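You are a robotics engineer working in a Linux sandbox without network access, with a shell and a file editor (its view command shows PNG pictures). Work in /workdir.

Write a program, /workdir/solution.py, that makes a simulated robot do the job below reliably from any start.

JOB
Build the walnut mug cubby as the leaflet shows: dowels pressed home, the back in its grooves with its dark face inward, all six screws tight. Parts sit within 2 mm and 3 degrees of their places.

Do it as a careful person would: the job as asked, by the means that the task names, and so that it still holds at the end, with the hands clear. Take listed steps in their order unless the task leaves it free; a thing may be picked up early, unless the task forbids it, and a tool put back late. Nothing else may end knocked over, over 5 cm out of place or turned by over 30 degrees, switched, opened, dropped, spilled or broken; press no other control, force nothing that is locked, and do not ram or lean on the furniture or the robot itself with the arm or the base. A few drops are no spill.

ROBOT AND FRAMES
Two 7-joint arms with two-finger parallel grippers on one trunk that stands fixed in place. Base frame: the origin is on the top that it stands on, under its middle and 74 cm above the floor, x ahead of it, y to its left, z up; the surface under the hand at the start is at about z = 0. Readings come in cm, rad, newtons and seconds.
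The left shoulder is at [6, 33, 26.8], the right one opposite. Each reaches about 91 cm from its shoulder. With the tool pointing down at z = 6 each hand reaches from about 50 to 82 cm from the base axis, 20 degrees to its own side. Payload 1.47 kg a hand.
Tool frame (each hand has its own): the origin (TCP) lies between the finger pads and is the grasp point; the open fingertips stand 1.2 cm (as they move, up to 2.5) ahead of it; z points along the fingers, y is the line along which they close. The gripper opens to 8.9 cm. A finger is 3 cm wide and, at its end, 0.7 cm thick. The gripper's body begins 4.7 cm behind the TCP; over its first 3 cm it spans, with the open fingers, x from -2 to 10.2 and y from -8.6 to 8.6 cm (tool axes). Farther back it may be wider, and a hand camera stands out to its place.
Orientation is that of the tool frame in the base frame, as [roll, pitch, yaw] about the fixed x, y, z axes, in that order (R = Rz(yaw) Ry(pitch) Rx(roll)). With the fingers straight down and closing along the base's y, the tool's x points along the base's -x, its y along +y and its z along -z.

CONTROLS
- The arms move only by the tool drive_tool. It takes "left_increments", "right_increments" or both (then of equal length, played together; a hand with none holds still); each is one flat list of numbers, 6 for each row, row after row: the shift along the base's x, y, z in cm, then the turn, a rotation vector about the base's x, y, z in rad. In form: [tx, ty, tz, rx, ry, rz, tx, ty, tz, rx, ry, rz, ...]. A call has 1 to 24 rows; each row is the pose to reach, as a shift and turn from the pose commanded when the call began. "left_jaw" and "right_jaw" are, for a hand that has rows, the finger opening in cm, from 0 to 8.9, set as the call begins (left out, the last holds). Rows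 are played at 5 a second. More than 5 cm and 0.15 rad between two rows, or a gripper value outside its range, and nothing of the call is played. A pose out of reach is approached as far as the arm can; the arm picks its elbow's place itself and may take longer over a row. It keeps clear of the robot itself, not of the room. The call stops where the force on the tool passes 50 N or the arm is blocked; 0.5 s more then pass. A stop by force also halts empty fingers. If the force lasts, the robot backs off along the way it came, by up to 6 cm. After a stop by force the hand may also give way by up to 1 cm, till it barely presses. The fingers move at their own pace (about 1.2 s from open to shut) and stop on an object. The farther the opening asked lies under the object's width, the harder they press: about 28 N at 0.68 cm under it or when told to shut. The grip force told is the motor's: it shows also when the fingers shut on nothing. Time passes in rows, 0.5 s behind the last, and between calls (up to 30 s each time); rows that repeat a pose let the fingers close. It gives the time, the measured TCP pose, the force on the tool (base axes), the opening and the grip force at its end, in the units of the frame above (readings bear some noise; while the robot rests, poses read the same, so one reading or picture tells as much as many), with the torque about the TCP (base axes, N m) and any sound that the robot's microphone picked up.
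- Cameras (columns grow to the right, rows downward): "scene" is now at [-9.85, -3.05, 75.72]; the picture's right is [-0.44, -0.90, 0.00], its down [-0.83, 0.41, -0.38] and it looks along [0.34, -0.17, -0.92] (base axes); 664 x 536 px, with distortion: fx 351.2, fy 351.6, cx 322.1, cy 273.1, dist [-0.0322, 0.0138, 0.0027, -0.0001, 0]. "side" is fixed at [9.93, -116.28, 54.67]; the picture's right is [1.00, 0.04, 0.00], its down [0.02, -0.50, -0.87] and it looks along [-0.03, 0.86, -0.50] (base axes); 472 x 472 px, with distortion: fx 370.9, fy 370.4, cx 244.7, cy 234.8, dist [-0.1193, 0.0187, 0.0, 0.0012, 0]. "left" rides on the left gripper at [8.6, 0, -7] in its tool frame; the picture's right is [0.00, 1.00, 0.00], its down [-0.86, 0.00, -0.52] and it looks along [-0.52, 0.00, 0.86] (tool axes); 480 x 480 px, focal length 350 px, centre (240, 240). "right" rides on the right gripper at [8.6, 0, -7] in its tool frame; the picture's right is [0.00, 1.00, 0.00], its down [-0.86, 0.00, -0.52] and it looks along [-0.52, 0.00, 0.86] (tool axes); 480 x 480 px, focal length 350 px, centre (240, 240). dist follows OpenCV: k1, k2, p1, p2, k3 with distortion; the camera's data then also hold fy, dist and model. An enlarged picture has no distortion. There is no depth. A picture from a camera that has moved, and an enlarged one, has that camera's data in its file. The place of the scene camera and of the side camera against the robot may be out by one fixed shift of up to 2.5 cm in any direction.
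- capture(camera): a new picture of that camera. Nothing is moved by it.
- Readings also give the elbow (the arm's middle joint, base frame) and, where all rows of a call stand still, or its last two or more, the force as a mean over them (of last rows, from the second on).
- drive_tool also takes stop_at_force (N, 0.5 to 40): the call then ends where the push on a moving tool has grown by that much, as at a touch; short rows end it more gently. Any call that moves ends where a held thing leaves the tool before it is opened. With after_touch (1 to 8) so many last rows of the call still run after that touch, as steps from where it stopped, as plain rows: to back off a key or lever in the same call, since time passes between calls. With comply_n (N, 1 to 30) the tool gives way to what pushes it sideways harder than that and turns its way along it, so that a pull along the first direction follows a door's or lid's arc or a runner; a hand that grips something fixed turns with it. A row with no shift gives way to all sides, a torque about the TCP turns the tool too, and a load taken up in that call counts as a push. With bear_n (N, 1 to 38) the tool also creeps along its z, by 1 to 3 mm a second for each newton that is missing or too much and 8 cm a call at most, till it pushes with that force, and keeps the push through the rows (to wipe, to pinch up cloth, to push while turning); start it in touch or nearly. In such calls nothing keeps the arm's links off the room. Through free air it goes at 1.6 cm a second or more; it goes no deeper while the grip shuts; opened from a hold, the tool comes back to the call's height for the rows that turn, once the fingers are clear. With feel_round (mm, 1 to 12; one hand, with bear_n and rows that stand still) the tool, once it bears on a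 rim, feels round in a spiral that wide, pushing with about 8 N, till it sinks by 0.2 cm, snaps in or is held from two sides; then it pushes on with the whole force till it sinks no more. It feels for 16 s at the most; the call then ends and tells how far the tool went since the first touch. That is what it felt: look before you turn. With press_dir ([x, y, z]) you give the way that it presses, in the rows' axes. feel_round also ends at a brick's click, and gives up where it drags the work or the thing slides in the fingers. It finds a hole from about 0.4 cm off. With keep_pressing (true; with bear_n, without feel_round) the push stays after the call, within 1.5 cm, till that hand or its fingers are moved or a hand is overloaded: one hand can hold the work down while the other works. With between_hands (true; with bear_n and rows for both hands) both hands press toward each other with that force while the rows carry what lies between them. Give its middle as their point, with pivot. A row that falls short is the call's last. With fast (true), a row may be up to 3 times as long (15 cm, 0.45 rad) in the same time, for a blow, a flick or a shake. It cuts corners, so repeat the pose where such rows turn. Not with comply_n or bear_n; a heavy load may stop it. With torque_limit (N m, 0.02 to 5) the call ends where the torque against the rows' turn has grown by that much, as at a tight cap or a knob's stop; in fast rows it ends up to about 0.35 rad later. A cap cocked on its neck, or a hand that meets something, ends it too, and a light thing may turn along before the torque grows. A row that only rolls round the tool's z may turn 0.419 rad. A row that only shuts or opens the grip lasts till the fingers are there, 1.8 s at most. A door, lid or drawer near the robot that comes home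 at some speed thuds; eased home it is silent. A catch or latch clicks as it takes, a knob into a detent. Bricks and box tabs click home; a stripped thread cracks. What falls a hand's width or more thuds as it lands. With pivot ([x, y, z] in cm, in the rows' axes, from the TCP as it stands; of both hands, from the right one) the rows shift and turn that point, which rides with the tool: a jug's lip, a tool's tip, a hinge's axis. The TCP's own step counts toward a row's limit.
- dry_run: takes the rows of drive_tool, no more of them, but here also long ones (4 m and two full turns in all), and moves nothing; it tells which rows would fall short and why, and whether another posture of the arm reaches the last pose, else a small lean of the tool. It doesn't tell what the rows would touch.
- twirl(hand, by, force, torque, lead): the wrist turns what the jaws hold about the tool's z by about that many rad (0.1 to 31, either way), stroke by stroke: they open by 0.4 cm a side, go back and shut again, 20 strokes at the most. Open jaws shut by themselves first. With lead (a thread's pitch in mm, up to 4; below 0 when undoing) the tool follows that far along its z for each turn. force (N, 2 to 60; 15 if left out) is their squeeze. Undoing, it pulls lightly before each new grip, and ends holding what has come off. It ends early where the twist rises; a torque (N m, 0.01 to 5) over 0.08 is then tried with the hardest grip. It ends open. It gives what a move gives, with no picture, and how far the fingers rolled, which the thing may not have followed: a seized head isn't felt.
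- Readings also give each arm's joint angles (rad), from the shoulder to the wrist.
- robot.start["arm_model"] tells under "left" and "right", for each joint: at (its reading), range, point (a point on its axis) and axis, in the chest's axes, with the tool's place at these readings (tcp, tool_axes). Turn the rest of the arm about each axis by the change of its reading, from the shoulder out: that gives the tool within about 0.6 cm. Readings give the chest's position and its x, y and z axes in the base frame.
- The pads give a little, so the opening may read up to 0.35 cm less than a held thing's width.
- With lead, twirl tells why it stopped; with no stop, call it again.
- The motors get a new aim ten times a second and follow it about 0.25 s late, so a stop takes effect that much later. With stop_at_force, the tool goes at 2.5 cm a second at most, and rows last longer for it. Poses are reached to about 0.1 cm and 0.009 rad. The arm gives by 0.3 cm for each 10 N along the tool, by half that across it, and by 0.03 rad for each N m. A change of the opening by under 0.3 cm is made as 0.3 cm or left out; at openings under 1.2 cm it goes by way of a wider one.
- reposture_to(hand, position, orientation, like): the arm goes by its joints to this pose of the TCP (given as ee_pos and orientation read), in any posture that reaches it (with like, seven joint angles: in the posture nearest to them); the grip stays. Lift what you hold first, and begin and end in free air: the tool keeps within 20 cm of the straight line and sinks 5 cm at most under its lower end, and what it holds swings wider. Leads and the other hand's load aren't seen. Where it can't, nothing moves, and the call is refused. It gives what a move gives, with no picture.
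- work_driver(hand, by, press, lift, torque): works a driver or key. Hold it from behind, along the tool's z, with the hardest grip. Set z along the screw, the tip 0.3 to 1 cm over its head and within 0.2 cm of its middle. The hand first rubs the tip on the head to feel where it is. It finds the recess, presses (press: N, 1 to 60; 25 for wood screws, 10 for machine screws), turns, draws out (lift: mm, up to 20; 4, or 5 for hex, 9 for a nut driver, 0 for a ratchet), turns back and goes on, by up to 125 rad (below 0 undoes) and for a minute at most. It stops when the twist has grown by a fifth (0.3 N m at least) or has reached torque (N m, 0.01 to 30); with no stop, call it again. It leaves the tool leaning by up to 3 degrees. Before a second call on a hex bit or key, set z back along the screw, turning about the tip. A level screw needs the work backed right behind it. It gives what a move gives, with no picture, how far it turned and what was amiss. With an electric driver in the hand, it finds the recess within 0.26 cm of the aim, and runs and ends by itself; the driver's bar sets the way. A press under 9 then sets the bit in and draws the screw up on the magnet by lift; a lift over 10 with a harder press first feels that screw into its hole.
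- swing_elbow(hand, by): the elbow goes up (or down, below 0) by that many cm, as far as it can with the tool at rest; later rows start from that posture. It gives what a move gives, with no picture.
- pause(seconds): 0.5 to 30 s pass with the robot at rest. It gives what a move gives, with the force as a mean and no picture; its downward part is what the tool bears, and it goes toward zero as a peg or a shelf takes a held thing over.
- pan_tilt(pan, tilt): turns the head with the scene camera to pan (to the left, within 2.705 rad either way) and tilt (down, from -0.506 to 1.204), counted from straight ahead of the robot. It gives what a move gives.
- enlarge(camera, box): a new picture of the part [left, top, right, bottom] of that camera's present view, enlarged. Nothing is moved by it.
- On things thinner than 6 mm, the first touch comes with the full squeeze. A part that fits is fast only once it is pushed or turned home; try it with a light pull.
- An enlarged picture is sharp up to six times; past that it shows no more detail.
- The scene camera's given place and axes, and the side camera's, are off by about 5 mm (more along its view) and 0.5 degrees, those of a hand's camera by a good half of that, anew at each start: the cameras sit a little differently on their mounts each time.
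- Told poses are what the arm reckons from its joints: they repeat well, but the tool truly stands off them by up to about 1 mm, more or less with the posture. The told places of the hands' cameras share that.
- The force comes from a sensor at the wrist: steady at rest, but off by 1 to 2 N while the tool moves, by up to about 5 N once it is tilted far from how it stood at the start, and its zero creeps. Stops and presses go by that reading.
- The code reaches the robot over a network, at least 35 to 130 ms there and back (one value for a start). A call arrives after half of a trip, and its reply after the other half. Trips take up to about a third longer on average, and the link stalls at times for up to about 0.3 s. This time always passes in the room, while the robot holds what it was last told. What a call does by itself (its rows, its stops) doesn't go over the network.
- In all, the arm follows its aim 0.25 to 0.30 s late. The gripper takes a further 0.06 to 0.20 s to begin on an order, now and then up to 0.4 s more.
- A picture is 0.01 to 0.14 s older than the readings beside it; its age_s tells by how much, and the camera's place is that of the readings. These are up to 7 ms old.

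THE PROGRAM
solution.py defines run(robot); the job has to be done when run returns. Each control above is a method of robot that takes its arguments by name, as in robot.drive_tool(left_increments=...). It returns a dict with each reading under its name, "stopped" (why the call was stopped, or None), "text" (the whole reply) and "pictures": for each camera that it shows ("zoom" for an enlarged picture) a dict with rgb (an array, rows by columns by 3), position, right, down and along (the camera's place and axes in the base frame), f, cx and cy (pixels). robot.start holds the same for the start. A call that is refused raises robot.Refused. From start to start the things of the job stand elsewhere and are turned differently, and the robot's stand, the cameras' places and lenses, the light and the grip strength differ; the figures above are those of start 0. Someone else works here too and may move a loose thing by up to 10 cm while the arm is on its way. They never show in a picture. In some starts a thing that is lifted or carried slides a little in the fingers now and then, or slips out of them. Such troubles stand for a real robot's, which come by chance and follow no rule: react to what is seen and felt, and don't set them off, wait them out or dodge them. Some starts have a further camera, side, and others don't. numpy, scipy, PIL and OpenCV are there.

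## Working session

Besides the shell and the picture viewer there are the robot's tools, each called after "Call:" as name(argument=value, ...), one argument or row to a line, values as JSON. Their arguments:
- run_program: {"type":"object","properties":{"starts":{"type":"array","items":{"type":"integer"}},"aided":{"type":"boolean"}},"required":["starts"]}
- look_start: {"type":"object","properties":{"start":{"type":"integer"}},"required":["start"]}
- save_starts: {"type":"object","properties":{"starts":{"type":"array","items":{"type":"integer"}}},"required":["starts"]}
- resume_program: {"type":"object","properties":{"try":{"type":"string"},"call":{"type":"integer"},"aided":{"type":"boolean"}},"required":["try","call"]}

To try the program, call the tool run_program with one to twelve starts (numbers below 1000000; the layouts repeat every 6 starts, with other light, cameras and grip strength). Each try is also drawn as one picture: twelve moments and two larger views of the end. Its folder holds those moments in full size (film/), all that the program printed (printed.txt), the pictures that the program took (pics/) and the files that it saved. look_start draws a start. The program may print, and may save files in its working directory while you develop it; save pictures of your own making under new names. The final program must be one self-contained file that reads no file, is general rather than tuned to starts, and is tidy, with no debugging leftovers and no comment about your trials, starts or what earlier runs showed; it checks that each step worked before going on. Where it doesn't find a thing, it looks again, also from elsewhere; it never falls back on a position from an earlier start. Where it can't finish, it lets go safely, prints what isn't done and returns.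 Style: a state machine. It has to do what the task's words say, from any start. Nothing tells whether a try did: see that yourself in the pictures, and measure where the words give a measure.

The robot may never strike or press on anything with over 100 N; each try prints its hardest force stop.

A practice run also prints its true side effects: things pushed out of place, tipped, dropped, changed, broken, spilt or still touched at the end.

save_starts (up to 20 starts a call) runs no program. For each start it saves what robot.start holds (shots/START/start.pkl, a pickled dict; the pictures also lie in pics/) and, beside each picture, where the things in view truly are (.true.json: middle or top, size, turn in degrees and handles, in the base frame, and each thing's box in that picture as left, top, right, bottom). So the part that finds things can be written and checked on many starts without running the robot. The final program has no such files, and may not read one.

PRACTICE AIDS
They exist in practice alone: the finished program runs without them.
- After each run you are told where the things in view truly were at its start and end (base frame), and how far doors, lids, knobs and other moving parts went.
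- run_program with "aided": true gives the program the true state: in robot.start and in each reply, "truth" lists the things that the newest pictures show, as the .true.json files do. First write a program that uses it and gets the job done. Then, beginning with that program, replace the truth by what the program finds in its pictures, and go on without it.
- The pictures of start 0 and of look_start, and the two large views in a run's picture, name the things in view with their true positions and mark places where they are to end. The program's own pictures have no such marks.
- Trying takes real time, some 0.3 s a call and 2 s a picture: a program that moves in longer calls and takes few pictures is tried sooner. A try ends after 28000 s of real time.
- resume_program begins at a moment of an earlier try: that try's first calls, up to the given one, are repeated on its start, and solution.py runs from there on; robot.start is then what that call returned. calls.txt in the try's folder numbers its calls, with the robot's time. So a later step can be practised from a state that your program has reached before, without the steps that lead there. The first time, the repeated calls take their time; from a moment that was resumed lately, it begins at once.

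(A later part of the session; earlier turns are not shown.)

```bash
cd /workdir/dev; sed -n 1,340p d_job.py
```

```text
# ---------------------------------------------------------------- the job

class Job(Table):
    """The states of the job. Each does one step, checks it and gives the next state; after a Trouble it is tried again."""

    TRIES = 4

    def __init__(self, robot):
        super().__init__(robot)
        self.dowels, self.screws = [], []
        self.part = self.hole = self.spot = None
        self.holster = self.tip = self.bar = self.screw_on = None
        self.visits, self.again = Counter(), False

    def enter(self, state):
        """Counts the tries at a state since the last progress, and gives up after too many."""
        key = state.__name__, len(self.built), len(self.filled)
        self.visits[key] += 1
        self.again = self.visits[key] > 1
        return state if self.visits[key] <= self.TRIES else self.give_up

    def next_step(self):
        """Chooses the leaflet's next step."""
        for self.part in PLACE:
            for self.hole in HOLES.get(self.part, ()):
                if self.hole not in self.filled:
                    return self.fetch_dowel
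            if self.part not in self.built:
                return self.fetch_board
        for self.hole in SCREW_HOLES:
            if self.hole not in self.filled:
                return self.fetch_screw if self.main.held else self.fetch_driver
        return self.return_driver if self.main.held else self.finish

    # getting ready

    def survey(self):
        """Both hands look over the whole table from above."""
        cell = self.cell
        left, right = cell.hands
        cell.boxes["unseen"] = [(pose((45, 0, 13.5)), (30, 100, 13.5))]
        for hand in cell.hands:
            hand.jaw(WIDE_OPEN)
            hand.follow([shifted(hand.T, max(40 - hand.T[2, 3], 0) * Z)], 4.5)
        pictures = {left: [], right: []}
        for x, step in ((30, 0), (38, 14), (24, -14)):
            for hand, y in ((left, 66), (right, -2), (right, -34), (right, -66), (left, 34)):
                y = np.clip(y + step, -70, 70)
                hand.travel(viewpoint((x, y, 60), (x, y, 0), X))
                pictures[hand].append(hand.look().picture)
            for hand in cell.hands:
                hand.table_colour = table_colour([hand.view(picture) for picture in pictures[hand]])
            views = [hand.view(picture) for hand in cell.hands for picture in pictures[hand]]
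            for thing in SEARCH:
                if thing not in self.place and (thing != "block" or "driver" in self.place):
                    self.search(thing, views, self.place["driver"][:3, 3] if thing == "block" else None, 8.0)
            if len(self.place) == len(SEARCH):
                break
        else:
            raise Trouble("not found: " + ", ".join(thing for thing in SEARCH if thing not in self.place))
        del cell.boxes["unseen"]
        self.main, self.far = (left, right) if self.place["cubby"][1, 3] > 0 else (right, left)
        self.park(self.far)
        return self.square_up

    def square_up(self):
        """Slides the bottom to the building site under the shut fingertips."""
        hand, site = self.main, self.building_site()
        for _ in range(12):
            self.find("cubby")
            T = self.place["cubby"]
            spots = np.array([(0, 0, THICK), (0, 11, THICK), (0, -11, THICK)])
            misses = np.linalg.norm(apply(site, spots) - apply(T, spots), axis=1)
            log("site", site, "cubby", T, misses)
            if misses.max() < 1.1:
                return self.calibrate
            spot = spots[0] if misses[0] > 2.0 else spots[np.argmax(misses)]
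            start, goal = apply(T, spot), apply(site, spot)
            lean = 0.35 * unit((hand.base - start) * (1, 1, 0))
            press = aimed(start + 0.6 * Z, lean - Z, -lean) @ pose((0, 0, -TIP))
            hand.travel(shifted(press, 4 * Z), press, shifted(press, goal - start))
            hand.jaw(0)
            hand.line(shifted(press, Z))
            if hand.touch(shifted(press, -0.9 * Z), 4):
                hand.drive([hand.aim] * 4 + between(hand.aim, shifted(hand.aim, goal - start), 0.6, 0.1)[:20],
                           bear_n=14, press_dir=floats(-Z))
            hand.rise(6)
            hand.jaw(WIDE_OPEN)
        raise Trouble("the bottom doesn't come to lie where it can be worked on")

    def calibrate(self):
        """Finds how the main hand's camera sits on its mount, from looks at the bottom from several sides."""
        hand, T, views = self.main, self.place["cubby"], []
        for eye, up in (((0, 0, 36), X), ((13, 0, 30), X), ((3, 17, 30), Y), ((3, -17, 30), -Y)):
            hand.travel(viewpoint(apply(T, eye), apply(T, (0, 0, THICK)), up))
            views.append(hand.look())

        def camera(k):
            return lambda n: shifted(views[k].told @ moved(np.eye(4), n[3:9]), n[9 + 3 * k:12 + 3 * k])

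        sightings = [sighting for k, view in enumerate(views) for sighting in self.sightings("cubby", view, camera(k))]
        fit = Fit(sightings, (1, 1, 0.05, *[0.3] * 3, *[0.006] * 3, *[0.04] * 3 * len(views)), 1.0)
        log("calibration", fit.numbers[:9], fit.supports, fit.doubt[:9])
        if min(fit.supports[::2]) < 0.5:
            return self.square_up
        hand.camera_error = moved(np.eye(4), fit.numbers[3:9])
        self.note("cubby", T @ flat(*fit.numbers[:3]))
        return self.sort_pins

    def sort_pins(self):
        """Tells the screws in the stand from the dowels by their colour."""
        self.find("stand")
        heads = apply(self.place["stand"], [(*pin, SCREW_HEAD) for pin in PINS])
        view = self.main.look(heads)
        redness = sample(view.red, view.project(heads))
        order = np.argsort(redness)
        log("pins", redness)
        if redness[order[6]] - redness[order[5]] < 0.04:
            raise Trouble("the screws can't be told from the dowels")
        self.screws, self.dowels = [PINS[k] for k in order[:6]], [PINS[k] for k in order[6:]]
        return self.next_step()

    # pressing and feeling with the shut fingertips

    def press_home(self, spot, R, force, sway=None):
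        """Presses down on a spot, rocking along `sway`; tells whether it went home."""
        hand, home = self.main, pose(spot, R) @ pose((0, 0, -TIP))
        hand.line(shifted(home, 2.6 * Z))
        hand.jaw(0)
        rest, stalls = hand.force, 0
        hand.touch(shifted(home, -0.3 * Z), 3, 0.3)
        for _ in range(20):
            before, push = hand.T[2, 3], hand.force - rest
            goal = shifted(hand.aim, np.r_[0.035 * push[:2], -np.clip(0.03 * (force + 2 - push[2]), -0.3, 0.6)])
            rows, firm = between(hand.aim, goal, 0.25, 0.1), push[2] > 0.8 * force
            if firm and sway is not None:
                rows += [shifted(goal, np.sin(k * np.pi / 4) * sway) for k in range(1, 17)] + [goal]
            stopped = hand.drive(rows)
            height = hand.T[2, 3] - home[2, 3]
            log("   press", hand.force - rest, "height", height, stopped)
            stalls += firm and hand.T[2, 3] > before - 0.04
            if stopped or height < -0.6 or stalls > (height > 0.05) * 2:
                break
        log("pressed", height, hand.force - rest, stopped)
        hand.line(shifted(home, 3.5 * Z), 1.0)
        return abs(height + 0.2) < 0.32

    def upright_at(self, point):
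        """The tool's pose with the shut fingertips on a point of the cubby."""
        T = self.place["cubby"]
        return aimed(apply(T, point), -Z, T[:3, 0]) @ pose((0, 0, -TIP))

    def height_at(self, point, force, start=1.5):
        """How far above a point of the cubby the shut fingertips meet something, pushing with this force."""
        hand, home = self.main, self.upright_at(point)
        hand.jaw(0)
        hand.travel(shifted(home, (start + 3) * Z), home)
        hand.line(shifted(home, start * Z))
        hand.touch(shifted(home, -0.8 * Z), force, 0.2)
        height = hand.T[2, 3] - home[2, 3]
        log("height", point, height)
        hand.line(shifted(home, (start + 3) * Z))
        return height

    # the dowels

    def fetch_dowel(self):
        hand = self.main
        pin = min(self.dowels, key=lambda pin: np.linalg.norm(apply(self.place["stand"], (*pin, 0)) - hand.base))
        headings = [heading + twist for twist in rad((0, 15, -15)) for heading in self.outward("stand", pin, 4)]
        hand.jaw(1.9)
        grip, _ = self.approach("stand", [flat(*pin, h, DOWEL_TOP - DOWEL / 2) @ DOWEL_GRIP for h in headings], 6)
        hand.line(drawn_back(grip, 1.8))
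        hand.touch(grip, 5)
        if hand.T[2, 3] > grip[2, 3] + 0.35 or not hand.grasp(2 * DOWEL_HALF[0]):
            hand.jaw(1.9)
            hand.line(drawn_back(grip, 6))
            raise Trouble("the fingers don't get the dowel")
        hand.carry(inverse(hand.T) @ grip @ inverse(DOWEL_GRIP), DOWEL_HALF)
        self.dowels.remove(pin)
        hand.follow([shifted(hand.aim, 2.1 * Z), drawn_back(shifted(hand.aim, 2.1 * Z), 4)], 1.0)
        return self.set_dowel

    def set_dowel(self):
        """Puts the dowel into its hole as far as the fingers can push it."""
        hand, hole = self.main, self.hole
        rims = [flat(*hole[:2], heading, THICK + DOWEL / 2) @ inverse(hand.held[0]) for heading in self.outward("cubby", hole, 12)]
        rim, view = self.approach("cubby", rims, 4)
        slide = dowel_slide(view, view.tool @ hand.held[0])
        if abs(slide) > 0.15:
            hand.carry(hand.held[0] @ pose(-slide * Z), DOWEL_HALF)
            rim = shifted(rim, slide * Z)
        hand.line(shifted(rim, 0.5 * Z))
        hand.touch(shifted(rim, -0.9 * Z), 4, 0.15)
        log("sunk", rim[:3, 3] - hand.T[:3, 3])
        if hand.T[2, 3] > rim[2, 3] - 0.28:
            hand.bear(10, -Z, feel_round=4)
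            log("felt", rim[:3, 3] - hand.T[:3, 3], self.cell.reply["stopped"])
        if not 0.28 < rim[2, 3] - hand.T[2, 3] < 1.3:
            hand.rise(4)
            raise Trouble("the dowel doesn't find its hole")
        hand.touch(shifted(hand.aim, -1.0 * Z), 11, 0.1)
        log("pushed", rim[:3, 3] - hand.T[:3, 3])
        self.spot = inverse(self.place["cubby"]) @ pose((*(hand.T @ hand.held[0])[:2, 3], DOWEL_HOME), hand.aim[:3, :3])
        hand.release(2.0)
        hand.rise(2.5)
        return self.press_dowel

    def press_dowel(self):
        hand = self.main
        if self.again:
            self.approach("cubby", [self.spot @ pose((0, 0, -TIP))], 6)
        spot = self.place["cubby"] @ self.spot
        if not self.press_home(spot[:3, 3], spot[:3, :3], 34):
            raise Trouble("the dowel isn't home")
        self.filled.append(self.hole)
        return self.next_step()

    # boards in the hands

    def fetch_board(self):
        hand, part = self.main, self.part
        thickness = 2 * min(HALF[part])
        self.find("rack")
        hand.jaw(thickness + 1.6)
        _, view = self.approach("rack", [in_rack(part) @ RACK_GRIP[part]], 12)
        grip = self.locate_in_rack(part, view) @ RACK_GRIP[part]
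        hand.line(shifted(grip, 5 * Z))
        hand.touch(grip, 6)
        log("at board", hand.T[:3, 3] - grip[:3, 3])
        if hand.T[2, 3] > grip[2, 3] + 0.7 or not hand.grasp(thickness):
            hand.jaw(thickness + 1.6)
            hand.rise(8)
            raise Trouble(f"the fingers don't get the {part}")
        hand.carry(pose(apply(inverse(hand.T), grip[:3, 3]) * (1, 0, 1)) @ inverse(RACK_GRIP[part]), HALF[part])
        self.racked.remove(part)
        self.note("rack")
        return self.lift_board

    def lift_board(self):
        hand = self.main
        for height, pace in ((RACK_FLOOR + 5, 1.0), (RACK_FLOOR + 23, 2.0)):
            lowest = corners(*self.loads()[0])[:, 2].min()
            hand.rise(max(height - lowest, 0), pace)
        return {"back": self.start_back, "top": self.pass_top}.get(self.part, self.pass_foot)

    def meeting(self, x, y, heading):
        """A board's pose in the air between the arms, lying flat with its z toward the main arm's side."""
        side = self.main.side
        along, across = (np.array([np.cos(a), side * np.sin(a), 0]) for a in (rad(heading), rad(heading + 90)))
        return pose((x, y * side, 42), np.c_[across, np.cross(along, across), along])

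    def hand_over(self, giver, meetings, grip):
        """The giver holds the board at one of the meetings, and the other hand takes it there by this grip."""
        taker = giver.other
        if giver.held:
            holds = [T @ inverse(giver.held[0]) for T in meetings]
            hold = holds[giver.choose([[T, drawn_back(T, 8)] for T in holds])]
            giver.travel(hold, drawn_back(hold, 8))
            T = giver.T @ giver.held[0] @ grip
            taker.jaw(4.5)
            taker.travel(shifted(drawn_back(T, 8), 7 * Z), drawn_back(T, 8), T)
            views = [taker.look()]
            self.measure_held(giver, views)
            taker.line(drawn_back(giver.T @ giver.held[0] @ grip, 8))
            self.measure_held(giver, views + [taker.look()])
            board, half = giver.T @ giver.held[0], giver.held[1]
            T = board @ grip
            taker.line(drawn_back(T, 5))
            taker.touch(T, 6)
            log("took", apply(inverse(T), taker.T[:3, 3]), taker.force)
            if np.linalg.norm((taker.T - T)[:3, 3]) > 0.8 or not taker.grasp(THICK):
                taker.jaw(4.5)
                taker.line(drawn_back(T, 8))
                raise Trouble(f"the {taker.name} hand doesn't get the {self.part}")
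            taker.carry(inverse(taker.T) @ board, half)
            giver.release(4.5)
        giver.line(drawn_back(giver.aim, 8))

    # the sides and the divider

    def pass_foot(self):
        self.hand_over(self.main, [self.meeting(43, 0, 75), self.meeting(43, -8, 60)], FOOT_GRIP)
        return self.pass_head

    def pass_head(self):
        self.hand_over(self.far, [self.meeting(43, 0, 90), self.meeting(43, -8, 90)], HEAD_GRIP)
        return self.set_upright

    def set_upright(self):
        """Sets a side or the divider on its dowels, and lets go only once it is stuck on them."""
        hand, part, seat = self.main, self.part, pose(PLACE[self.part])
        self.park(self.far)
        aside = shifted(seat, (2.2, 4.0 * (np.sign(seat[1, 3]) or hand.side), 0))
        _, view = self.approach("cubby", [aside @ inverse(hand.held[0])], 4.0)
        self.measure_held(hand, [view, hand.look(apply(hand.T @ hand.held[0], np.array(HALF[part]) * (1, 0, -1)), 4)])
        on_dowels = self.place["cubby"] @ shifted(seat, (DOWEL_HOME - THICK) * Z) @ inverse(hand.held[0])

        def sink(x, y):
            T = shifted(on_dowels, self.place["cubby"][:3, :2] @ (x, y))
            hand.line(shifted(T, 1.2 * Z))
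            hand.line(shifted(T, 0.5 * Z))
            hand.touch(shifted(T, -1.9 * Z), 9, 0.12)
            depth = T[2, 3] - hand.T[2, 3]
            log("sink", x, y, depth)
            return depth

        beside_holes = sink(1.0, 0)
        for offset in ((0, 0), (0.13, 0), (-0.13, 0), (0, 0.12), (0, -0.12), (0.26, 0), (-0.26, 0)):
            if abs(beside_holes) > 0.6:
                break
            hand.rise(0.8)
            if sink(*offset) > beside_holes + 0.18:
                hand.touch(shifted(hand.aim, -1.6 * Z), 18, 0.15)
                log("second touch", on_dowels[:3, 3] - hand.T[:3, 3])
                hand.release(4)
                self.add_part(part)
                return self.press_upright
        hand.rise(4)
        raise Trouble(f"the {part} doesn't go onto its dowels")

    def press_upright(self):
        hand, middle = self.main, (0, PLACE[self.part][1], UPPER)
        hand.rise(max(UPPER + TIP + 3 - hand.T[2, 3], 0))
        if self.again:
            self.approach("cubby", [inverse(self.place["cubby"]) @ self.upright_at(middle)], 8)
        T = self.place["cubby"]
        if not self.press_home(apply(T, middle), self.upright_at(middle)[:3, :3], 36, 0.6 * T[:3, 0]):
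            raise Trouble(f"the {self.part} isn't home")
        self.find("cubby")
        return self.next_step()

    # the back

    def measure_back(self, reach=0.8):
        """How deep the back's left and right corner lie in their grooves."""
        _, y, z = HALF["back"]
        back = self.measure_over(self.main, (0.5, 0.03, 1, 0.003, 0.08, 0.003), reach)
```

```bash
cd /workdir/dev; sed -n 341,670p d_job.py
```

```text
        return UPPER - apply(back, [(0, y, -z), (0, -y, -z)])[:, 2]

    def back_at(self, lead, x, y, z, tilt):
        """The tool's pose with the back's leading corner this far from its groove's mouth, and the other one higher."""
        corner = pose((PLACE["back"][0] + x, lead * (HALF["back"][1] + y), UPPER + z), turn(-lead * tilt * X))
        middle = corner @ pose((0, -lead * HALF["back"][1], HALF["back"][2]))
        return self.place["cubby"] @ middle @ inverse(self.main.held[0])

    def start_back(self):
        """Works the back's lower corners into the grooves, one after the other."""
        hand = self.main
        if self.again:
            hand.rise(max(self.back_at(1, 0, 0, 4, 0)[2, 3] - hand.T[2, 3], 0), 0.5)
            self.park(self.far)
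            self.find("cubby")
        hand.travel(self.back_at(1, 0, 0, 4, 0), self.back_at(1, 0, 0, -14, 0))
        self.watch(self.far, (6.5, 0, 22), [((-14, -8, 44), -X), ((-12, -8, 40), -X)])
        sway = 0.33 * self.place["cubby"][:3, 0]
        for k, x in enumerate((0, 0, 0, 0.1, -0.1, 0.1, -0.1, 0, 0.2, -0.2)):
            lead = (1, -1)[k // 2 % 2]
            self.measure_back(3.0)
            hand.line(self.back_at(lead, x, -0.25, 1.0, 0.03))
            self.measure_back()
            hand.line(self.back_at(lead, x, -0.25, 0.3, 0.03))
            hand.wiggle(self.back_at(lead, x, -0.25, -0.6, 0.035), sway)
            if self.measure_back()[(1 - lead) // 2] > 0.3:
                hand.follow([self.back_at(lead, x, 0.25, -0.6, 0.03)], 0.15)
                for z, tilt in ((-0.75, 0.024), (-0.85, 0.016), (-1.0, 0.009)):
                    hand.wiggle(self.back_at(lead, x, 0.25, z, tilt), sway)
                if self.measure_back(1.5).min() > 0.25:
                    return self.lower_back
            hand.rise(2.5, 0.5)
        raise Trouble("the back doesn't find its grooves")

    def lower_back(self):
        """Leads the back down its grooves as far as the fingers clear the divider, and lets it slide home."""
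        hand = self.main
        self.park(self.far)
        low = self.back_at(1, 0, 0, -14, 0)
        low = shifted(low, (UPPER + TIP + 0.2 - low[2, 3]) * Z)
        for goal in (self.back_at(1, 0, 0, -3, 0), self.back_at(1, 0, 0, -8, 0), low):
            if goal[2, 3] < hand.T[2, 3]:
                hand.touch(goal, 12)
                log("lowering", hand.T[2, 3] - goal[2, 3], hand.force)
        if hand.T[2, 3] > low[2, 3] + 3:
            return self.start_back
        hand.release(1.2)
        self.add_part("back")
        return self.seat_back

    def seat_back(self):
        """Presses the back's upper edge down on both sides of the divider."""
        hand, (x, _, z) = self.main, np.add(PLACE["back"], (0, 0, HALF["back"][2]))
        hand.rise(max(z + TIP + 7 - hand.T[2, 3], 0))
        if self.again:
            self.find("cubby")
        if max(self.height_at((x, y, z), 16 if self.again else 8, 4.5) for y in (8, -8)) > 0.1:
            raise Trouble("the back isn't home")
        return self.next_step()

    # the top

    def pass_top(self):
        side = self.main.side
        grip = aimed((-7.1, -9.3 * side, 0), (np.cos(rad(55)), side * np.sin(rad(55)), 0), -X)
        self.hand_over(self.main, [flat(38, 0, rad(55) * side, 44), flat(36, 8 * side, rad(60) * side, 44)], grip)
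        return self.turn_top

    def turn_top(self):
        self.park(self.main)
        for posture in WRIST_TURN:
            self.far.take_posture(posture)
        return self.lay_top

    def top_at(self, x, y, z):
        return self.place["cubby"] @ pose(np.add(PLACE["top"], (x, y, z))) @ inverse(self.far.held[0])

    def measure_top(self):
        """How far the held top is off its place; the cubby is taken as known, as the top hides it."""
        return difference(pose(PLACE["top"]), self.measure_over(self.far, TOP_SPREAD, 0.5, (1e-4,) * 3))

    def way_out(self, T):
        """The far hand's way from the top's front edge into free air."""
        return [shifted(drawn_back(T, 6.5), by) for by in ((0, 0, 0), (0, 0, 7), (3, -5 * self.main.side, 11))]

    def lay_top(self):
        """Lays the top on the back's edge and slides it on until its groove drops over that."""
        hand, side = self.far, self.main.side
        if self.again:
            hand.rise(max(self.top_at(0, 0, 4)[2, 3] - hand.T[2, 3], 0), 0.5)
            hand.take_posture(WRIST_TURN[-1])
            self.find("cubby")
            self.park(self.main)
        home = self.top_at(0, 0, 0)
        hand.travel(self.top_at(-2.5, -3 * side, 4), self.top_at(0, 0, 2), home, *self.way_out(home))
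        self.watch(self.main, (0, -1, UPPER), [((4, 2, 55), X), ((4, 4, 55), Y)])
        self.measure_over(hand, TOP_SPREAD, 3.0)
        for z in (2.0, 1.0):
            hand.line(self.top_at(-0.45, 0, z))
            self.measure_top()
        axes = self.place["cubby"][:3, :3]
        hand.touch(self.top_at(-0.45, 0, 0.05), 9, 0.15)
        off = self.measure_top()
        for goal, twist in ((0.2, 0), (-0.35, 0), (0.3, 0.004), (-0.4, -0.004), (0.45, 0), (-0.5, 0.008), (0.5, -0.008), (-0.5, 0)):
            T = turned(hand.aim, (twist - off[5]) * Z, apply(self.place["cubby"], PLACE["top"]))
            hand.touch(shifted(T, axes @ (goal - off[0], -off[1], 0)), 11, 0.1)
            off = self.measure_top()
            if off[2] < 0.3 and abs(off[4]) < 0.011:
                break
        else:
            raise Trouble("the top's groove doesn't go over the back")
        for _ in range(4):
            if abs(off[1]) < 0.05:
                break
            hand.drive([shifted(hand.aim, axes @ (0, -off[1], 0))] * 3)
            off = self.measure_top()
        hand.release(3.2)
        self.add_part("top")
        return self.leave_top

    def leave_top(self):
        hand = self.far
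        if not self.again:
            for T, pace in zip(self.way_out(hand.aim), (0.8, 3, 3)):
                hand.line(T, pace)
        self.park(hand)
        return self.true_top

    def push_flush(self, point, direction):
        """Pushes the top with the side of the shut fingers until these also meet the upright under it."""
        hand, T = self.main, self.place["cubby"]
        direction = T[:3, :3] @ direction
        options = [aimed(apply(T, point) - 1.55 * direction, -Z, s * direction) for s in (-1, 1)]
        ways = [[shifted(flush, 6 * Z - 2 * direction), shifted(flush, -2 * direction), shifted(flush, 0.5 * direction)]
                for flush in options]
        above, beside, beyond = ways[hand.choose(ways)]
        hand.jaw(0)
        hand.travel(above, beside, beyond)
        if not hand.touch(beside, 5):
            hand.touch(beyond, 5, 0.1)
        hand.line(beside, 1.0)
        hand.line(above)

    def true_top(self):
        """Checks that the top lies flush and down on the uprights, and nudges it where it doesn't."""
        self.main.jaw(WIDE_OPEN)
        if self.again:
            self.find("cubby")
        x, y, yaw = self.measure_laid_top()
        pushes = [((7.5 * np.sign(off), end, TOP), -np.sign(off) * X)
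                  for end in (16.2, -16.2) for off in [x - yaw * end] if abs(off) > 0.2]
        pushes += [((0, 17 * np.sign(y), TOP), -np.sign(y) * Y)] * bool(abs(y) > 0.12)
        for point, direction in pushes:
            self.push_flush(point, direction)
        if pushes or self.height_at((4.5, 0, TOP), 12) > 0.12:
            return self.true_top
        return self.next_step()

    # the screws

    def fetch_driver(self):
        hand = self.main
        self.find("block")
        hand.jaw(6.5)
        self.find_driver()
        grip = self.place["driver"] @ DRIVER_GRIP
        hand.travel(shifted(grip, 8 * Z), grip, shifted(grip, 21 * Z))
        if (hand.touch(grip, 6) and hand.T[2, 3] > grip[2, 3] + 0.5) or not hand.grasp(4.2):
            hand.jaw(6.5)
            hand.rise(8)
            raise Trouble("the fingers don't get the driver")
        self.holster = inverse(self.place["block"]) @ hand.T
        self.tip = np.array([0, 0, hand.T[2, 3] - DRIVER_TIP])
        self.bar = bar_end(hand.look(apply(hand.T, self.tip), 3))
        del self.place["driver"], self.cell.boxes["driver"]
        self.carry_driver(False)
        return self.gauge_bit

    def carry_driver(self, screw_on):
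        hand, self.screw_on = self.main, screw_on
        hand.carry(pose((0, 0, self.tip[2] - 16.5)), (2.1, 2.1, 5.5))
        bit = ((9, 2.5), (6, 1), (4, 1), (2, 1), (0.5 - SCREW * screw_on, 0.5))
        hand.load = np.r_[hand.load, [(*self.tip[:2], self.tip[2] - back, radius) for back, radius in bit]]

    def look_at_bit(self, *points):
        """An enlarged view of the bit; it tells how far the driver has slid in the fingers since the last one."""
        hand = self.main
        view = hand.look([apply(hand.T, self.tip), *points], 3)
        slide = (bar_end(view) - self.bar)[1] / BAR_SHIFT
        log("driver slide", slide, (bar_end(view) - self.bar)[0] * 25)
        if abs(slide) < 0.15:
            return view, 0.0
        self.tip, self.bar = self.tip + slide * Z, bar_end(view)
        self.carry_driver(self.screw_on)
        return view, slide

    def gauge_bit(self):
        """Draws the driver out and finds its bit's point, of which only the distance along the tool is known."""
        hand = self.main
        hand.rise(max(12.1 + 1.5 * self.again - apply(hand.T, self.tip)[2], 0.5), 1.0)
        view, _ = self.look_at_bit()
        eye = apply(inverse(view.tool), view.T[:3, 3])
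        ray = view.tool[:3, :3].T @ bit_point(view, np.linalg.norm(self.tip - eye))
        self.tip = eye + ray * (self.tip[2] - eye[2]) / ray[2]
        log("tip", self.tip, self.bar * 25)
        self.carry_driver(False)
        hand.rise(9)
        return self.next_step()

    def bit_over(self, thing, point, above):
        """Takes the bit over a point of a thing; gives the tool's pose with the bit on that point, and a view of both."""
        options = [flat(*point[:2], heading, point[2]) @ aimed((0, 0, 0), -Z, X) @ pose(-self.tip)
                   for heading in self.outward(thing, point, 8)]
        T, _ = self.approach(thing, options, above)
        view, slide = self.look_at_bit(apply(self.place[thing], point))
        return shifted(T, slide * Z), view

    def work_driver(self, **options):
        """Gives the height of the bit at the end."""
        hand = self.main
        reply = self.cell.call("work_driver", hand=hand.name, **options)
        hand.aim = hand.T
        log("worked", reply["stopped"], "bit at", apply(hand.T, self.tip))
        return apply(hand.T, self.tip)[2]

    def fetch_screw(self):
        """Draws a screw out of the stand on the bit's magnet."""
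        hand, pin = self.main, self.screws[0]
        self.screws.append(self.screws.pop(0))
        if self.tip[2] > DRIVER_GRIP[2, 3] - DRIVER_TIP + 1.5:
            return self.return_driver
        T, view = self.bit_over("stand", (*pin, SCREW_HEAD), 3.5)
        off = screw_head(view, apply(self.place["stand"], (*pin, SCREW_HEAD)))
        if off is None:
            raise Trouble("the screw isn't seen in the stand")
        T = shifted(T, off)
        hand.line(shifted(T, 0.55 * Z))
        height = self.work_driver(by=1.0, press=6, lift=20)
        hand.line(shifted(T, 7 * Z), 1.0)
        view, _ = self.look_at_bit()
        if not screw_hangs(view, self.tip):
            return self.return_driver if self.again else self.fetch_screw
        log("picked", height - PICKED_UP)
        self.screws.remove(pin)
        self.carry_driver(True)
        return self.drive_screw

    def drive_screw(self):
        hand, hole = self.main, self.hole
        T, view = self.bit_over("cubby", np.add(hole, (0, 0, SCREW - 0.25)), 4)
        if not screw_hangs(view, self.tip):
            self.carry_driver(False)
            return self.fetch_screw if self.screws else self.give_up
        hand.line(shifted(T, 0.5 * Z))
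        self.spot = self.work_driver(by=60.0, press=25, lift=15) - TOP
        hand.line(shifted(T, 2 * Z), 1.0)
        return self.check_screw

    def check_screw(self):
        """A screw is tight when the driver came to a stand with it and its head lies flush in the top."""
        hand, head = self.main, apply(self.place["cubby"], self.hole)
        view, _ = self.look_at_bit(head)
        if screw_hangs(view, self.tip):
            return self.drive_screw
        self.carry_driver(False)
        if self.spot < 0.25 and screw_head(view, head) is not None:
            self.filled.append(self.hole)
            return self.next_step()
        T, _ = self.bit_over("cubby", np.add(self.hole, (0, 0, max(self.spot + 0.2, 0))), 4)
        hand.line(shifted(T, 0.55 * Z))
        self.spot = self.work_driver(by=60.0, press=32, lift=4) - TOP
        hand.line(shifted(T, 5 * Z), 1.0)
        return self.check_screw

    def return_driver(self):
        """Stands the driver in its hole in the block."""
        hand = self.main
        self.screw_on = False
        above, _ = self.approach("block", [shifted(self.holster, 20 * Z)], 3)
        self.look_at_bit()
        home = shifted(above, (DRIVER_TIP - apply(above, self.tip)[2]) * Z)
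        hand.line(shifted(home, 7.5 * Z))
        hand.touch(shifted(home, -0.4 * Z), 6, 0.4)
        log("holstered", hand.T[:3, 3] - home[:3, 3], hand.force)
        if hand.T[2, 3] > home[2, 3] + 0.6:
            hand.line(above)
            raise Trouble("the driver doesn't go into its hole")
        hand.release(6.5)
        self.note("driver", flat(*home[:2, 3], yaw_of(home)))
        hand.rise(9)
        self.find_driver()
        return self.next_step()

    # the end

    def finish(self):
        for hand in self.cell.hands:
            hand.jaw(WIDE_OPEN)
            self.park(hand)
        print("The cubby is built.")

    def recover(self, state, trouble):
        """Gives the state to go on with after a step did not work out."""
        print(f"{state.__name__}: {trouble}")
        log("TROUBLE", state.__name__, trouble, self.cell.reply["stopped"])
        if state == self.give_up:
            return None
        return self.give_up if isinstance(trouble, Lost) else state

    def give_up(self):
        print("Not done")


def run(robot):
    job = Job(robot)
    state = job.survey
    while state:
        state = job.enter(state)
        try:
            state = state()
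        except (Trouble, robot.Refused) as trouble:
            state = job.recover(state, trouble)
```

```bash
cd /workdir/dev; cat b_vision.py
```

```text
# ---------------------------------------------------------------- seeing

class View:
    """A picture of a hand's camera, with the camera's pose and the tool's. Colours count from the table's."""

    def __init__(self, picture, camera_error, table_colour, opening):
        axes = nearest_rotation(np.c_[picture["right"], picture["down"], picture["along"]])
        self.picture, self.told = picture, pose(picture["position"], axes)
        self.T, self.tool = self.told @ camera_error, self.told @ inverse(MOUNT)
        self.f, self.centre = picture["f"], np.array([picture["cx"], picture["cy"]], float)
        self.rgb = cv2.GaussianBlur(np.asarray(picture["rgb"], np.float32), (0, 0), 0.8)
        self.size = np.array(self.rgb.shape[1::-1])
        colour = self.rgb / table_colour * np.mean(table_colour) + 12
        self.grey = colour.mean(2)
        self.red, self.yellow = np.moveaxis(np.log(colour[..., :2] / colour[..., 1:]), 2, 0)
        self.unwooden = 2.5 * (colour[..., 1] - colour[..., 0])
        reach = TIP - 1.3 * (opening / WIDE_OPEN) ** 2
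        self.fingers = [(self.tool @ pose((0, s * (opening / 2 + 0.8), reach - 4)), (1.8, 0.95, 4.2)) for s in (-1, 1)]

    def pixels(self, in_camera):
        return self.centre + self.f * in_camera[..., :2] / np.maximum(in_camera[..., 2:], 0.1)

    def project(self, points):
        return self.pixels(apply(inverse(self.T), points))

    def inside(self, pixels, border=3):
        return ((pixels > border) & (pixels < self.size - 1 - border)).all(-1)

    def at_height(self, pixels, z):
        rays = np.concatenate([(pixels - self.centre) / self.f, np.ones(np.shape(pixels)[:-1] + (1,))], -1)
        rays = rays @ self.T[:3, :3].T
        return self.T[:3, 3] + rays * ((z - self.T[2, 3]) / np.minimum(rays[..., 2], -1e-3))[..., None]

    def meets(self, points, boxes):
        """How far before each point, in cm, the line of sight through it first meets one of the boxes."""
        before = np.full(len(points), -np.inf)
        for T, half in boxes:
            eye = apply(inverse(T), self.T[:3, 3])
            ray = apply(inverse(T), points) - eye + 1e-9
            a, b = (np.negative(half) - eye) / ray, (np.array(half) - eye) / ray
            enter, leave = np.minimum(a, b).max(-1), np.maximum(a, b).min(-1)
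            hit = (enter < leave) & (leave > 0)
            before = np.maximum(before, np.where(hit, (1 - enter) * np.linalg.norm(ray, axis=-1), -np.inf))
        return before

    def sees(self, points, boxes=()):
        """Which points lie in the picture and are hidden neither by the fingers nor by these boxes."""
        return self.inside(self.project(points)) & (self.meets(points, [*self.fingers, *boxes]) < 0.25)


def table_colour(views):
    """The commonest colour in the middle of the table."""
    points = np.mgrid[0:60, -36:36, 0:1].reshape(3, -1).T.astype(float)
    colours = np.concatenate([view.rgb[tuple(view.project(points[view.sees(points)]).astype(int).T[::-1])]
                              for view in views])
    colours = np.log(colours + 1)
    middle = np.median(colours, 0)
    for spread in (0.3, 0.15, 0.08):
        off = colours - middle
        middle = colours[np.abs(off - 0.7 * off.mean(1, keepdims=True)).max(1) < spread].mean(0)
    return np.exp(middle)


def corners(T, half):
    return apply(T, np.mgrid[-1:2:2, -1:2:2, -1:2:2].reshape(3, -1).T * half)


def is_wood(view):
    return view.red > 0.1


def is_pale_wood(view):
    return (view.red > 0.08) & (view.yellow > 0.08) & (view.grey > 0.4 * np.percentile(view.grey, 70))


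def is_yellow(view):
    return view.yellow > 0.65


def is_not_table(view):
    return np.hypot(cv2.blur(view.red, (5, 5)), cv2.blur(view.yellow, (5, 5))) > 0.04


# For each thing: its colour, the bounds of x and y, the turns and the spacing to try, and the least score to accept.
SEARCH = {"rack": (is_wood, (10, -90), (50, 90), range(-36, 37, 12), 5.0, 0.65),
          "cubby": (is_wood, (10, -70), (50, 70), (-30, 0, 30), 4.0, 0.7),
          "driver": (is_yellow, (0, -95), (60, 95), (0,), 2.5, 0.35),
          "block": (is_wood, (0, -95), (60, 95), range(-60, 91, 30), 2.5, 0.55),
          "stand": (is_pale_wood, (-3, -95), (50, 95), range(-60, 91, 30), 2.5, 0.6),
          "leaflet": (is_not_table, (38, -60), (72, 60), (-20, 0, 20), 6.0, 0.3)}


class Silhouettes:
    """Finds where on the table a thing stands by laying its shape over the patches of its colour."""

    SHRINK = 3

    def __init__(self, views, colour, solids, hiders=()):
        self.views, self.solids = views, [np.array(solid, float) for solid in solids]
        self.middle = np.concatenate(self.solids).mean(0)
        self.masks = [cv2.resize(colour(view).astype(np.float32), tuple(view.size // self.SHRINK),
                                 interpolation=cv2.INTER_AREA) for view in views]
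        self.clear = [1 - self.draw(view, [corners(*box) for box in (*view.fingers, *hiders)]) for view in views]

    def draw(self, view, solids):
        canvas = np.zeros(view.size[::-1] // self.SHRINK, np.uint8)
        for solid in solids:
            outline = cv2.convexHull(np.clip((view.project(solid) / self.SHRINK - 0.5) * 8, -3e4, 3e4).astype(np.int32))
            cv2.fillConvexPoly(canvas, outline, 1, shift=3)
        return canvas

    def score(self, place):
        """The share of the colour inside the shape, less its share in a band around it."""
        T, sums = flat(*place), np.zeros(4)
        solids = [apply(T, solid) for solid in self.solids]
        for view, mask, clear in zip(self.views, self.masks, self.clear):
            if view.inside(view.project(apply(T, self.middle)), -0.25 * view.size[0]):
                shape = self.draw(view, solids)
                band = (cv2.dilate(shape, np.ones((7, 7))) - shape) & clear
                shape &= clear
                sums += [cv2.mean(mask, shape)[0] * shape.sum(), shape.sum(), cv2.mean(mask, band)[0] * band.sum(), band.sum()]
        return sums[0] / (sums[1] + 15) - (sums[2] + 10) / (sums[3] + 20)

    def find(self, low, high, yaws, spacing):
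        """The best pose with x and y between these bounds, and its score."""
        grid = np.mgrid[low[0]:high[0]:spacing, low[1]:high[1]:spacing, 0:1].reshape(3, -1).T
        probes = grid + (0, 0, self.middle[2])
        hits, misses = np.zeros((2, len(grid)))
        for view, mask in zip(self.views, self.masks):
            seen = view.sees(probes)
            on = sample(cv2.dilate(mask, np.ones((3, 3))), view.project(probes) / self.SHRINK) > 0.5
            hits, misses = hits + (seen & on), misses + (seen & ~on)
        places = [(x, y, yaw) for x, y, _ in grid[hits > 2 * misses] for yaw in yaws]
        if not places:
            return None, 0.0
        best = [self.climb(np.array(place), spacing / 2) for place in sorted(places, key=self.score)[-3:]]
        score, place = max(best, key=lambda found: found[0])
        return flat(*place), score

    def climb(self, place, step):
        score, size = self.score(place), np.linalg.norm(np.ptp(np.concatenate(self.solids), axis=0)[:2]) / 2
        while step > 0.15:
            tries = place + step * np.mgrid[-1:2, -1:2, -1:2].reshape(3, -1).T * (1, 1, 1 / size)
            scores = [self.score(p) for p in tries]
            if max(scores) > score:
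                score, place = max(scores), tries[int(np.argmax(scores))]
            else:
                step /= 2
        return score, place


def sample(image, pixels):
    return ndimage.map_coordinates(image, [pixels[..., 1] - 0.5, pixels[..., 0] - 0.5], order=1, mode="nearest")


RING = 16


def box_outline(T, half, eye, rounding, spacing=0.4):
    """Rows (point, direction, way out) along the rounded edges of a box that bound it as seen from the eye."""
    facing, core = apply(inverse(T), eye), np.array(half) - rounding
    rows = [np.zeros((0, 3, 3))]
    for axis in range(3):
        a, b = (axis + 1) % 3, (axis + 2) % 3
        reach = max(core[axis] - 0.18, 0)
        for sa, sb in ((1, 1), (1, -1), (-1, 1), (-1, -1)):
            first, second = sa * facing[a] > core[a], sb * facing[b] > core[b]
            if first != second:
                edge = np.zeros((max(int(2 * reach / spacing) + 1, 8 * (reach > 0)), 3, 3))
                edge[:, 0, axis], edge[:, 1, axis] = np.linspace(-reach, reach, len(edge)), 1
                edge[:, 0, a], edge[:, 0, b] = sa * core[a], sb * core[b]
                out = unit(np.cross(edge[0, 1], edge[0, 0] - facing))
                edge[:, 2] = out * np.sign(sa * out[a] + sb * out[b])
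                edge[:, 0] += rounding * edge[:, 2]
                rows.append(edge)
    rows = np.concatenate(rows) @ T[:3, :3].T
    rows[:, 0] += T[:3, 3]
    return rows


def ring_outline(centres, radius):
    """The same for level circles."""
    angles = np.linspace(0, 2 * np.pi, RING, endpoint=False)
    out = np.c_[np.cos(angles), np.sin(angles), 0 * angles]
    rows = [np.stack([c + radius * out, np.cross(Z, out), out], 1) for c in np.reshape(centres, (-1, 3))]
    return np.concatenate([np.zeros((0, 3, 3)), *rows])


class Sighting:
    """The edges of one rigid thing in one view: the outline of its boxes, or else its round spots.

    `place` gives the thing's pose from the numbers that are sought. The image is lower inside the edges."""

    def __init__(self, view, place, boxes=(), hiders=(), rings=None, image=None, camera=None, rounding=0.12):
        self.view, self.place, self.boxes, self.hiders, self.rings = view, place, boxes, hiders, rings
        self.image = image if image is not None else view.unwooden if rings is None else view.grey
        self.camera = camera or (lambda numbers: view.T)
        self.rounding = rounding

    def in_camera(self, numbers, points):
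        return apply(inverse(self.camera(numbers)) @ self.place(numbers), points)

    def visible(self, T):
        """The edge rows that are in sight; of an outline, those that have no other box right beside them."""
        view, solids = self.view, [*self.hiders, *((T @ B, half) for B, half in self.boxes)]
        if self.rings is not None:
            seen = view.sees(apply(T, self.rings[:, 0]), solids)
            return self.rings[np.repeat(seen.reshape(-1, RING).all(1), RING)]
        eye = apply(inverse(T), view.T[:3, 3])
        rows = np.concatenate([box_outline(B, half, eye, self.rounding) for B, half in self.boxes])
        free = [np.isinf(view.meets(apply(T, rows[:, 0] + (gap + 0.42 * self.rounding) * rows[:, 2]), solids))
                for gap in (0.03, 0.25)]
        return rows[view.sees(apply(T, rows[:, 0]), self.hiders) & free[0] & free[1]]

    def search(self, numbers, reach):
        """Looks for each edge point within `reach` cm across the edge."""
        view, rows = self.view, self.visible(self.place(numbers))
        reach = reach if self.rings is None else min(reach, 0.5)
        points = self.in_camera(numbers, rows[:, 0])
        pixels = view.pixels(points)
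        along, out = (view.pixels(self.in_camera(numbers, rows[:, 0] + 0.05 * rows[:, k])) - pixels for k in (1, 2))
        along /= np.linalg.norm(along, axis=1, keepdims=True) + 1e-9
        normal = along[:, ::-1] * (1, -1)
        normal *= np.sign((normal * out).sum(1))[:, None]
        scale = points[:, 2] / view.f
        span = int(np.clip(reach / np.median(scale), 2, 70)) + 2 if len(rows) else 2
        offsets = np.arange(-span, span + 1)
        grid = pixels[:, None] + offsets[:, None] * normal[:, None]
        profile = np.mean([sample(self.image, grid + s * along[:, None]) for s in (-1.5, 0, 1.5)], 0)
        rise = ndimage.gaussian_filter1d(profile, 0.8, axis=1, order=1, mode="nearest") * view.inside(grid, 1)
        peaks = (rise[:, 1:-1] >= rise[:, :-2]) & (rise[:, 1:-1] > rise[:, 2:])
        best = 1 + np.argmax(peaks * rise[:, 1:-1] * (1 - 0.4 * np.abs(offsets[1:-1]) / span), 1)
        before, top, after = (rise[np.arange(len(rows)), best + k] for k in (-1, 0, 1))
        found = (top > 2) & (top >= np.maximum(before, after)) & (top > before + after - top)
        offset = offsets[best] + 0.5 * (before - after) / np.minimum(before - 2 * top + after, -1e-9)
        if self.rings is not None and len(rows):
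            swell = np.median((offset * scale).reshape(-1, 2, RING // 2).mean(1), 1)
            offset -= np.repeat(np.clip(swell, -0.08, 0.08), RING) / scale
        self.expected, self.points = len(rows), rows[found, 0]
        self.normal, self.scale = normal[found], scale[found]
        self.target = (pixels + offset[:, None] * normal)[found]

    def misfit(self, numbers):
        """How far, in cm, each edge point that was found lies from the model; the last number is the blur's share."""
        pixels = self.view.pixels(self.in_camera(numbers, self.points))
        blur = numbers[-1] * (self.rings is None)
        return (((pixels - self.target) * self.normal).sum(1) - blur) * self.scale

    def support(self, numbers, tolerance=0.05):
        close = np.abs(self.misfit(numbers)) < np.maximum(tolerance, 0.8 * self.scale)
        return close.sum() / max(self.expected, 1)


class Fit:
    """The numbers that lay the models of some sightings best onto their pictures."""

    def __init__(self, sightings, spread, reach):
        spread = np.r_[spread, 0.3]
        numbers = np.zeros(len(spread))
        for reach in [*np.geomspace(reach, 0.15, int(np.log(reach / 0.15) / 0.5) + 2), 0.15]:
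            for sighting in sightings:
                sighting.search(numbers, reach)
            for _ in range(4):
                misfit = self.misfit(sightings, numbers)
                noise = np.maximum(reach / 5, 0.5 * np.concatenate([s.scale for s in sightings]))
                weight = 0.5 / (noise * (1 + (misfit / noise) ** 2) ** 0.7)
                J = np.stack([self.misfit(sightings, numbers + 1e-3 * d) - misfit for d in np.diag(spread)], 1) * 1e3
                J *= weight[:, None]
                information = J.T @ J + np.eye(len(spread))
                numbers = numbers - spread * np.linalg.solve(information, J.T @ (weight * misfit) + numbers / spread)
        self.sightings, self.solution, self.numbers = sightings, numbers, numbers[:-1]
        self.doubt = (np.sqrt(np.diag(np.linalg.inv(information))) * spread)[:-1]
        self.supports = [s.support(numbers) for s in sightings]
        self.support = np.average(self.supports, weights=[s.expected + 1e-9 for s in sightings])

    def share(self, tolerance):
        """The share of the edge points in sight that lie within this distance of the model."""
        for sighting in self.sightings:
            sighting.search(self.solution, 2 * tolerance)
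        close = sum(s.support(self.solution, tolerance) * s.expected for s in self.sightings)
        return close / max(sum(s.expected for s in self.sightings), 20)

    @staticmethod
    def misfit(sightings, numbers):
        return np.concatenate([s.misfit(numbers) for s in sightings])


def dowel_slide(view, T):
    """How much lower than the pose T says the end of a held dowel is seen."""
    slide = np.arange(-0.8, 1.6, 0.02)
    end = np.outer(slide + DOWEL / 2 + 0.12, -Z)
    yellow = np.mean([sample(view.yellow, view.project(apply(T, end + y * Y))) for y in (-0.1, 0, 0.1)], 0)
    fall = -ndimage.gaussian_filter1d(yellow, 4, order=1, mode="nearest") / 0.02
    log("dowel slide", slide[np.argmax(fall)], fall.max())
    return slide[np.argmax(fall)] if fall.max() > 0.35 else 0.0


def bar_end(view):
    """The direction from the camera, as right and down over ahead, to the green end of the driver's bar."""
    rows, columns = np.nonzero(ndimage.binary_opening(view.red < -0.3, iterations=2))
    if len(rows) < 20:
        raise Trouble("the driver isn't seen in the hand")
    middle = np.median(columns)
    return (np.array([middle + 0.5, rows[np.abs(columns - middle) < 0.008 * view.f].min(initial=FRAME)]) - view.centre) / view.f


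def screw_hangs(view, tip):
    """Whether a steel shank, bluer than what lies beside it, is seen under the bit."""
    line = tip + np.outer(np.linspace(1.2, 2.9, 12), Z)
    across = np.array([sample(view.yellow, view.project(apply(view.tool, line + y * Y))) for y in (-0.6, -0.12, 0, 0.12, 0.6)])
    log("shank", np.median(across[[0, 4]].min(0) - across[1:4].min(0)))
    return np.median(across[[0, 4]].min(0) - across[1:4].min(0)) > 0.05


def screw_head(view, point):
    """How far from a point the bright head of a screw is seen, or None."""
    rim = Sighting(view, lambda n: pose((*n[:2], 0)), rings=ring_outline(point, HEAD_RADIUS), image=100 * view.red)
    fit = Fit([rim], (0.2, 0.2), 0.5)
    log("head", fit.numbers, fit.support, rim.expected)
    return np.r_[fit.numbers, 0] if fit.support > 0.6 else None


def bit_point(view, distance):
    """The ray to the point of the driver's bit, which mirrors what lies behind it a little darker."""
    scale = view.f / distance
    across, down = np.meshgrid(*[np.arange(-int(0.55 * scale), int(0.55 * scale) + 1) / scale] * 2)
    depth = np.minimum((down + 0.045 - np.abs(across)) * 0.7, 0.27 - np.abs(across))
    inner, outer = (depth > 0) & (depth < 0.1), (depth < 0) & (depth > -0.1)
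    contrast = cv2.filter2D(np.log(view.grey), -1, outer / outer.sum() - inner / inner.sum())
    rays = (np.moveaxis(np.mgrid[:view.size[1], :view.size[0]][::-1], 0, -1) + 0.5 - view.centre) / view.f
    contrast[np.abs(rays - bar_end(view) - BAR_TO_BIT).max(-1) > 0.45 / distance] = 0
    log("bit", contrast.max(), rays.reshape(-1, 2)[np.argmax(contrast)] - bar_end(view))
    if contrast.max() < 0.02:
        raise Trouble("the driver's bit isn't seen")
    return view.T[:3, :3] @ np.r_[rays.reshape(-1, 2)[np.argmax(contrast)], 1]
```

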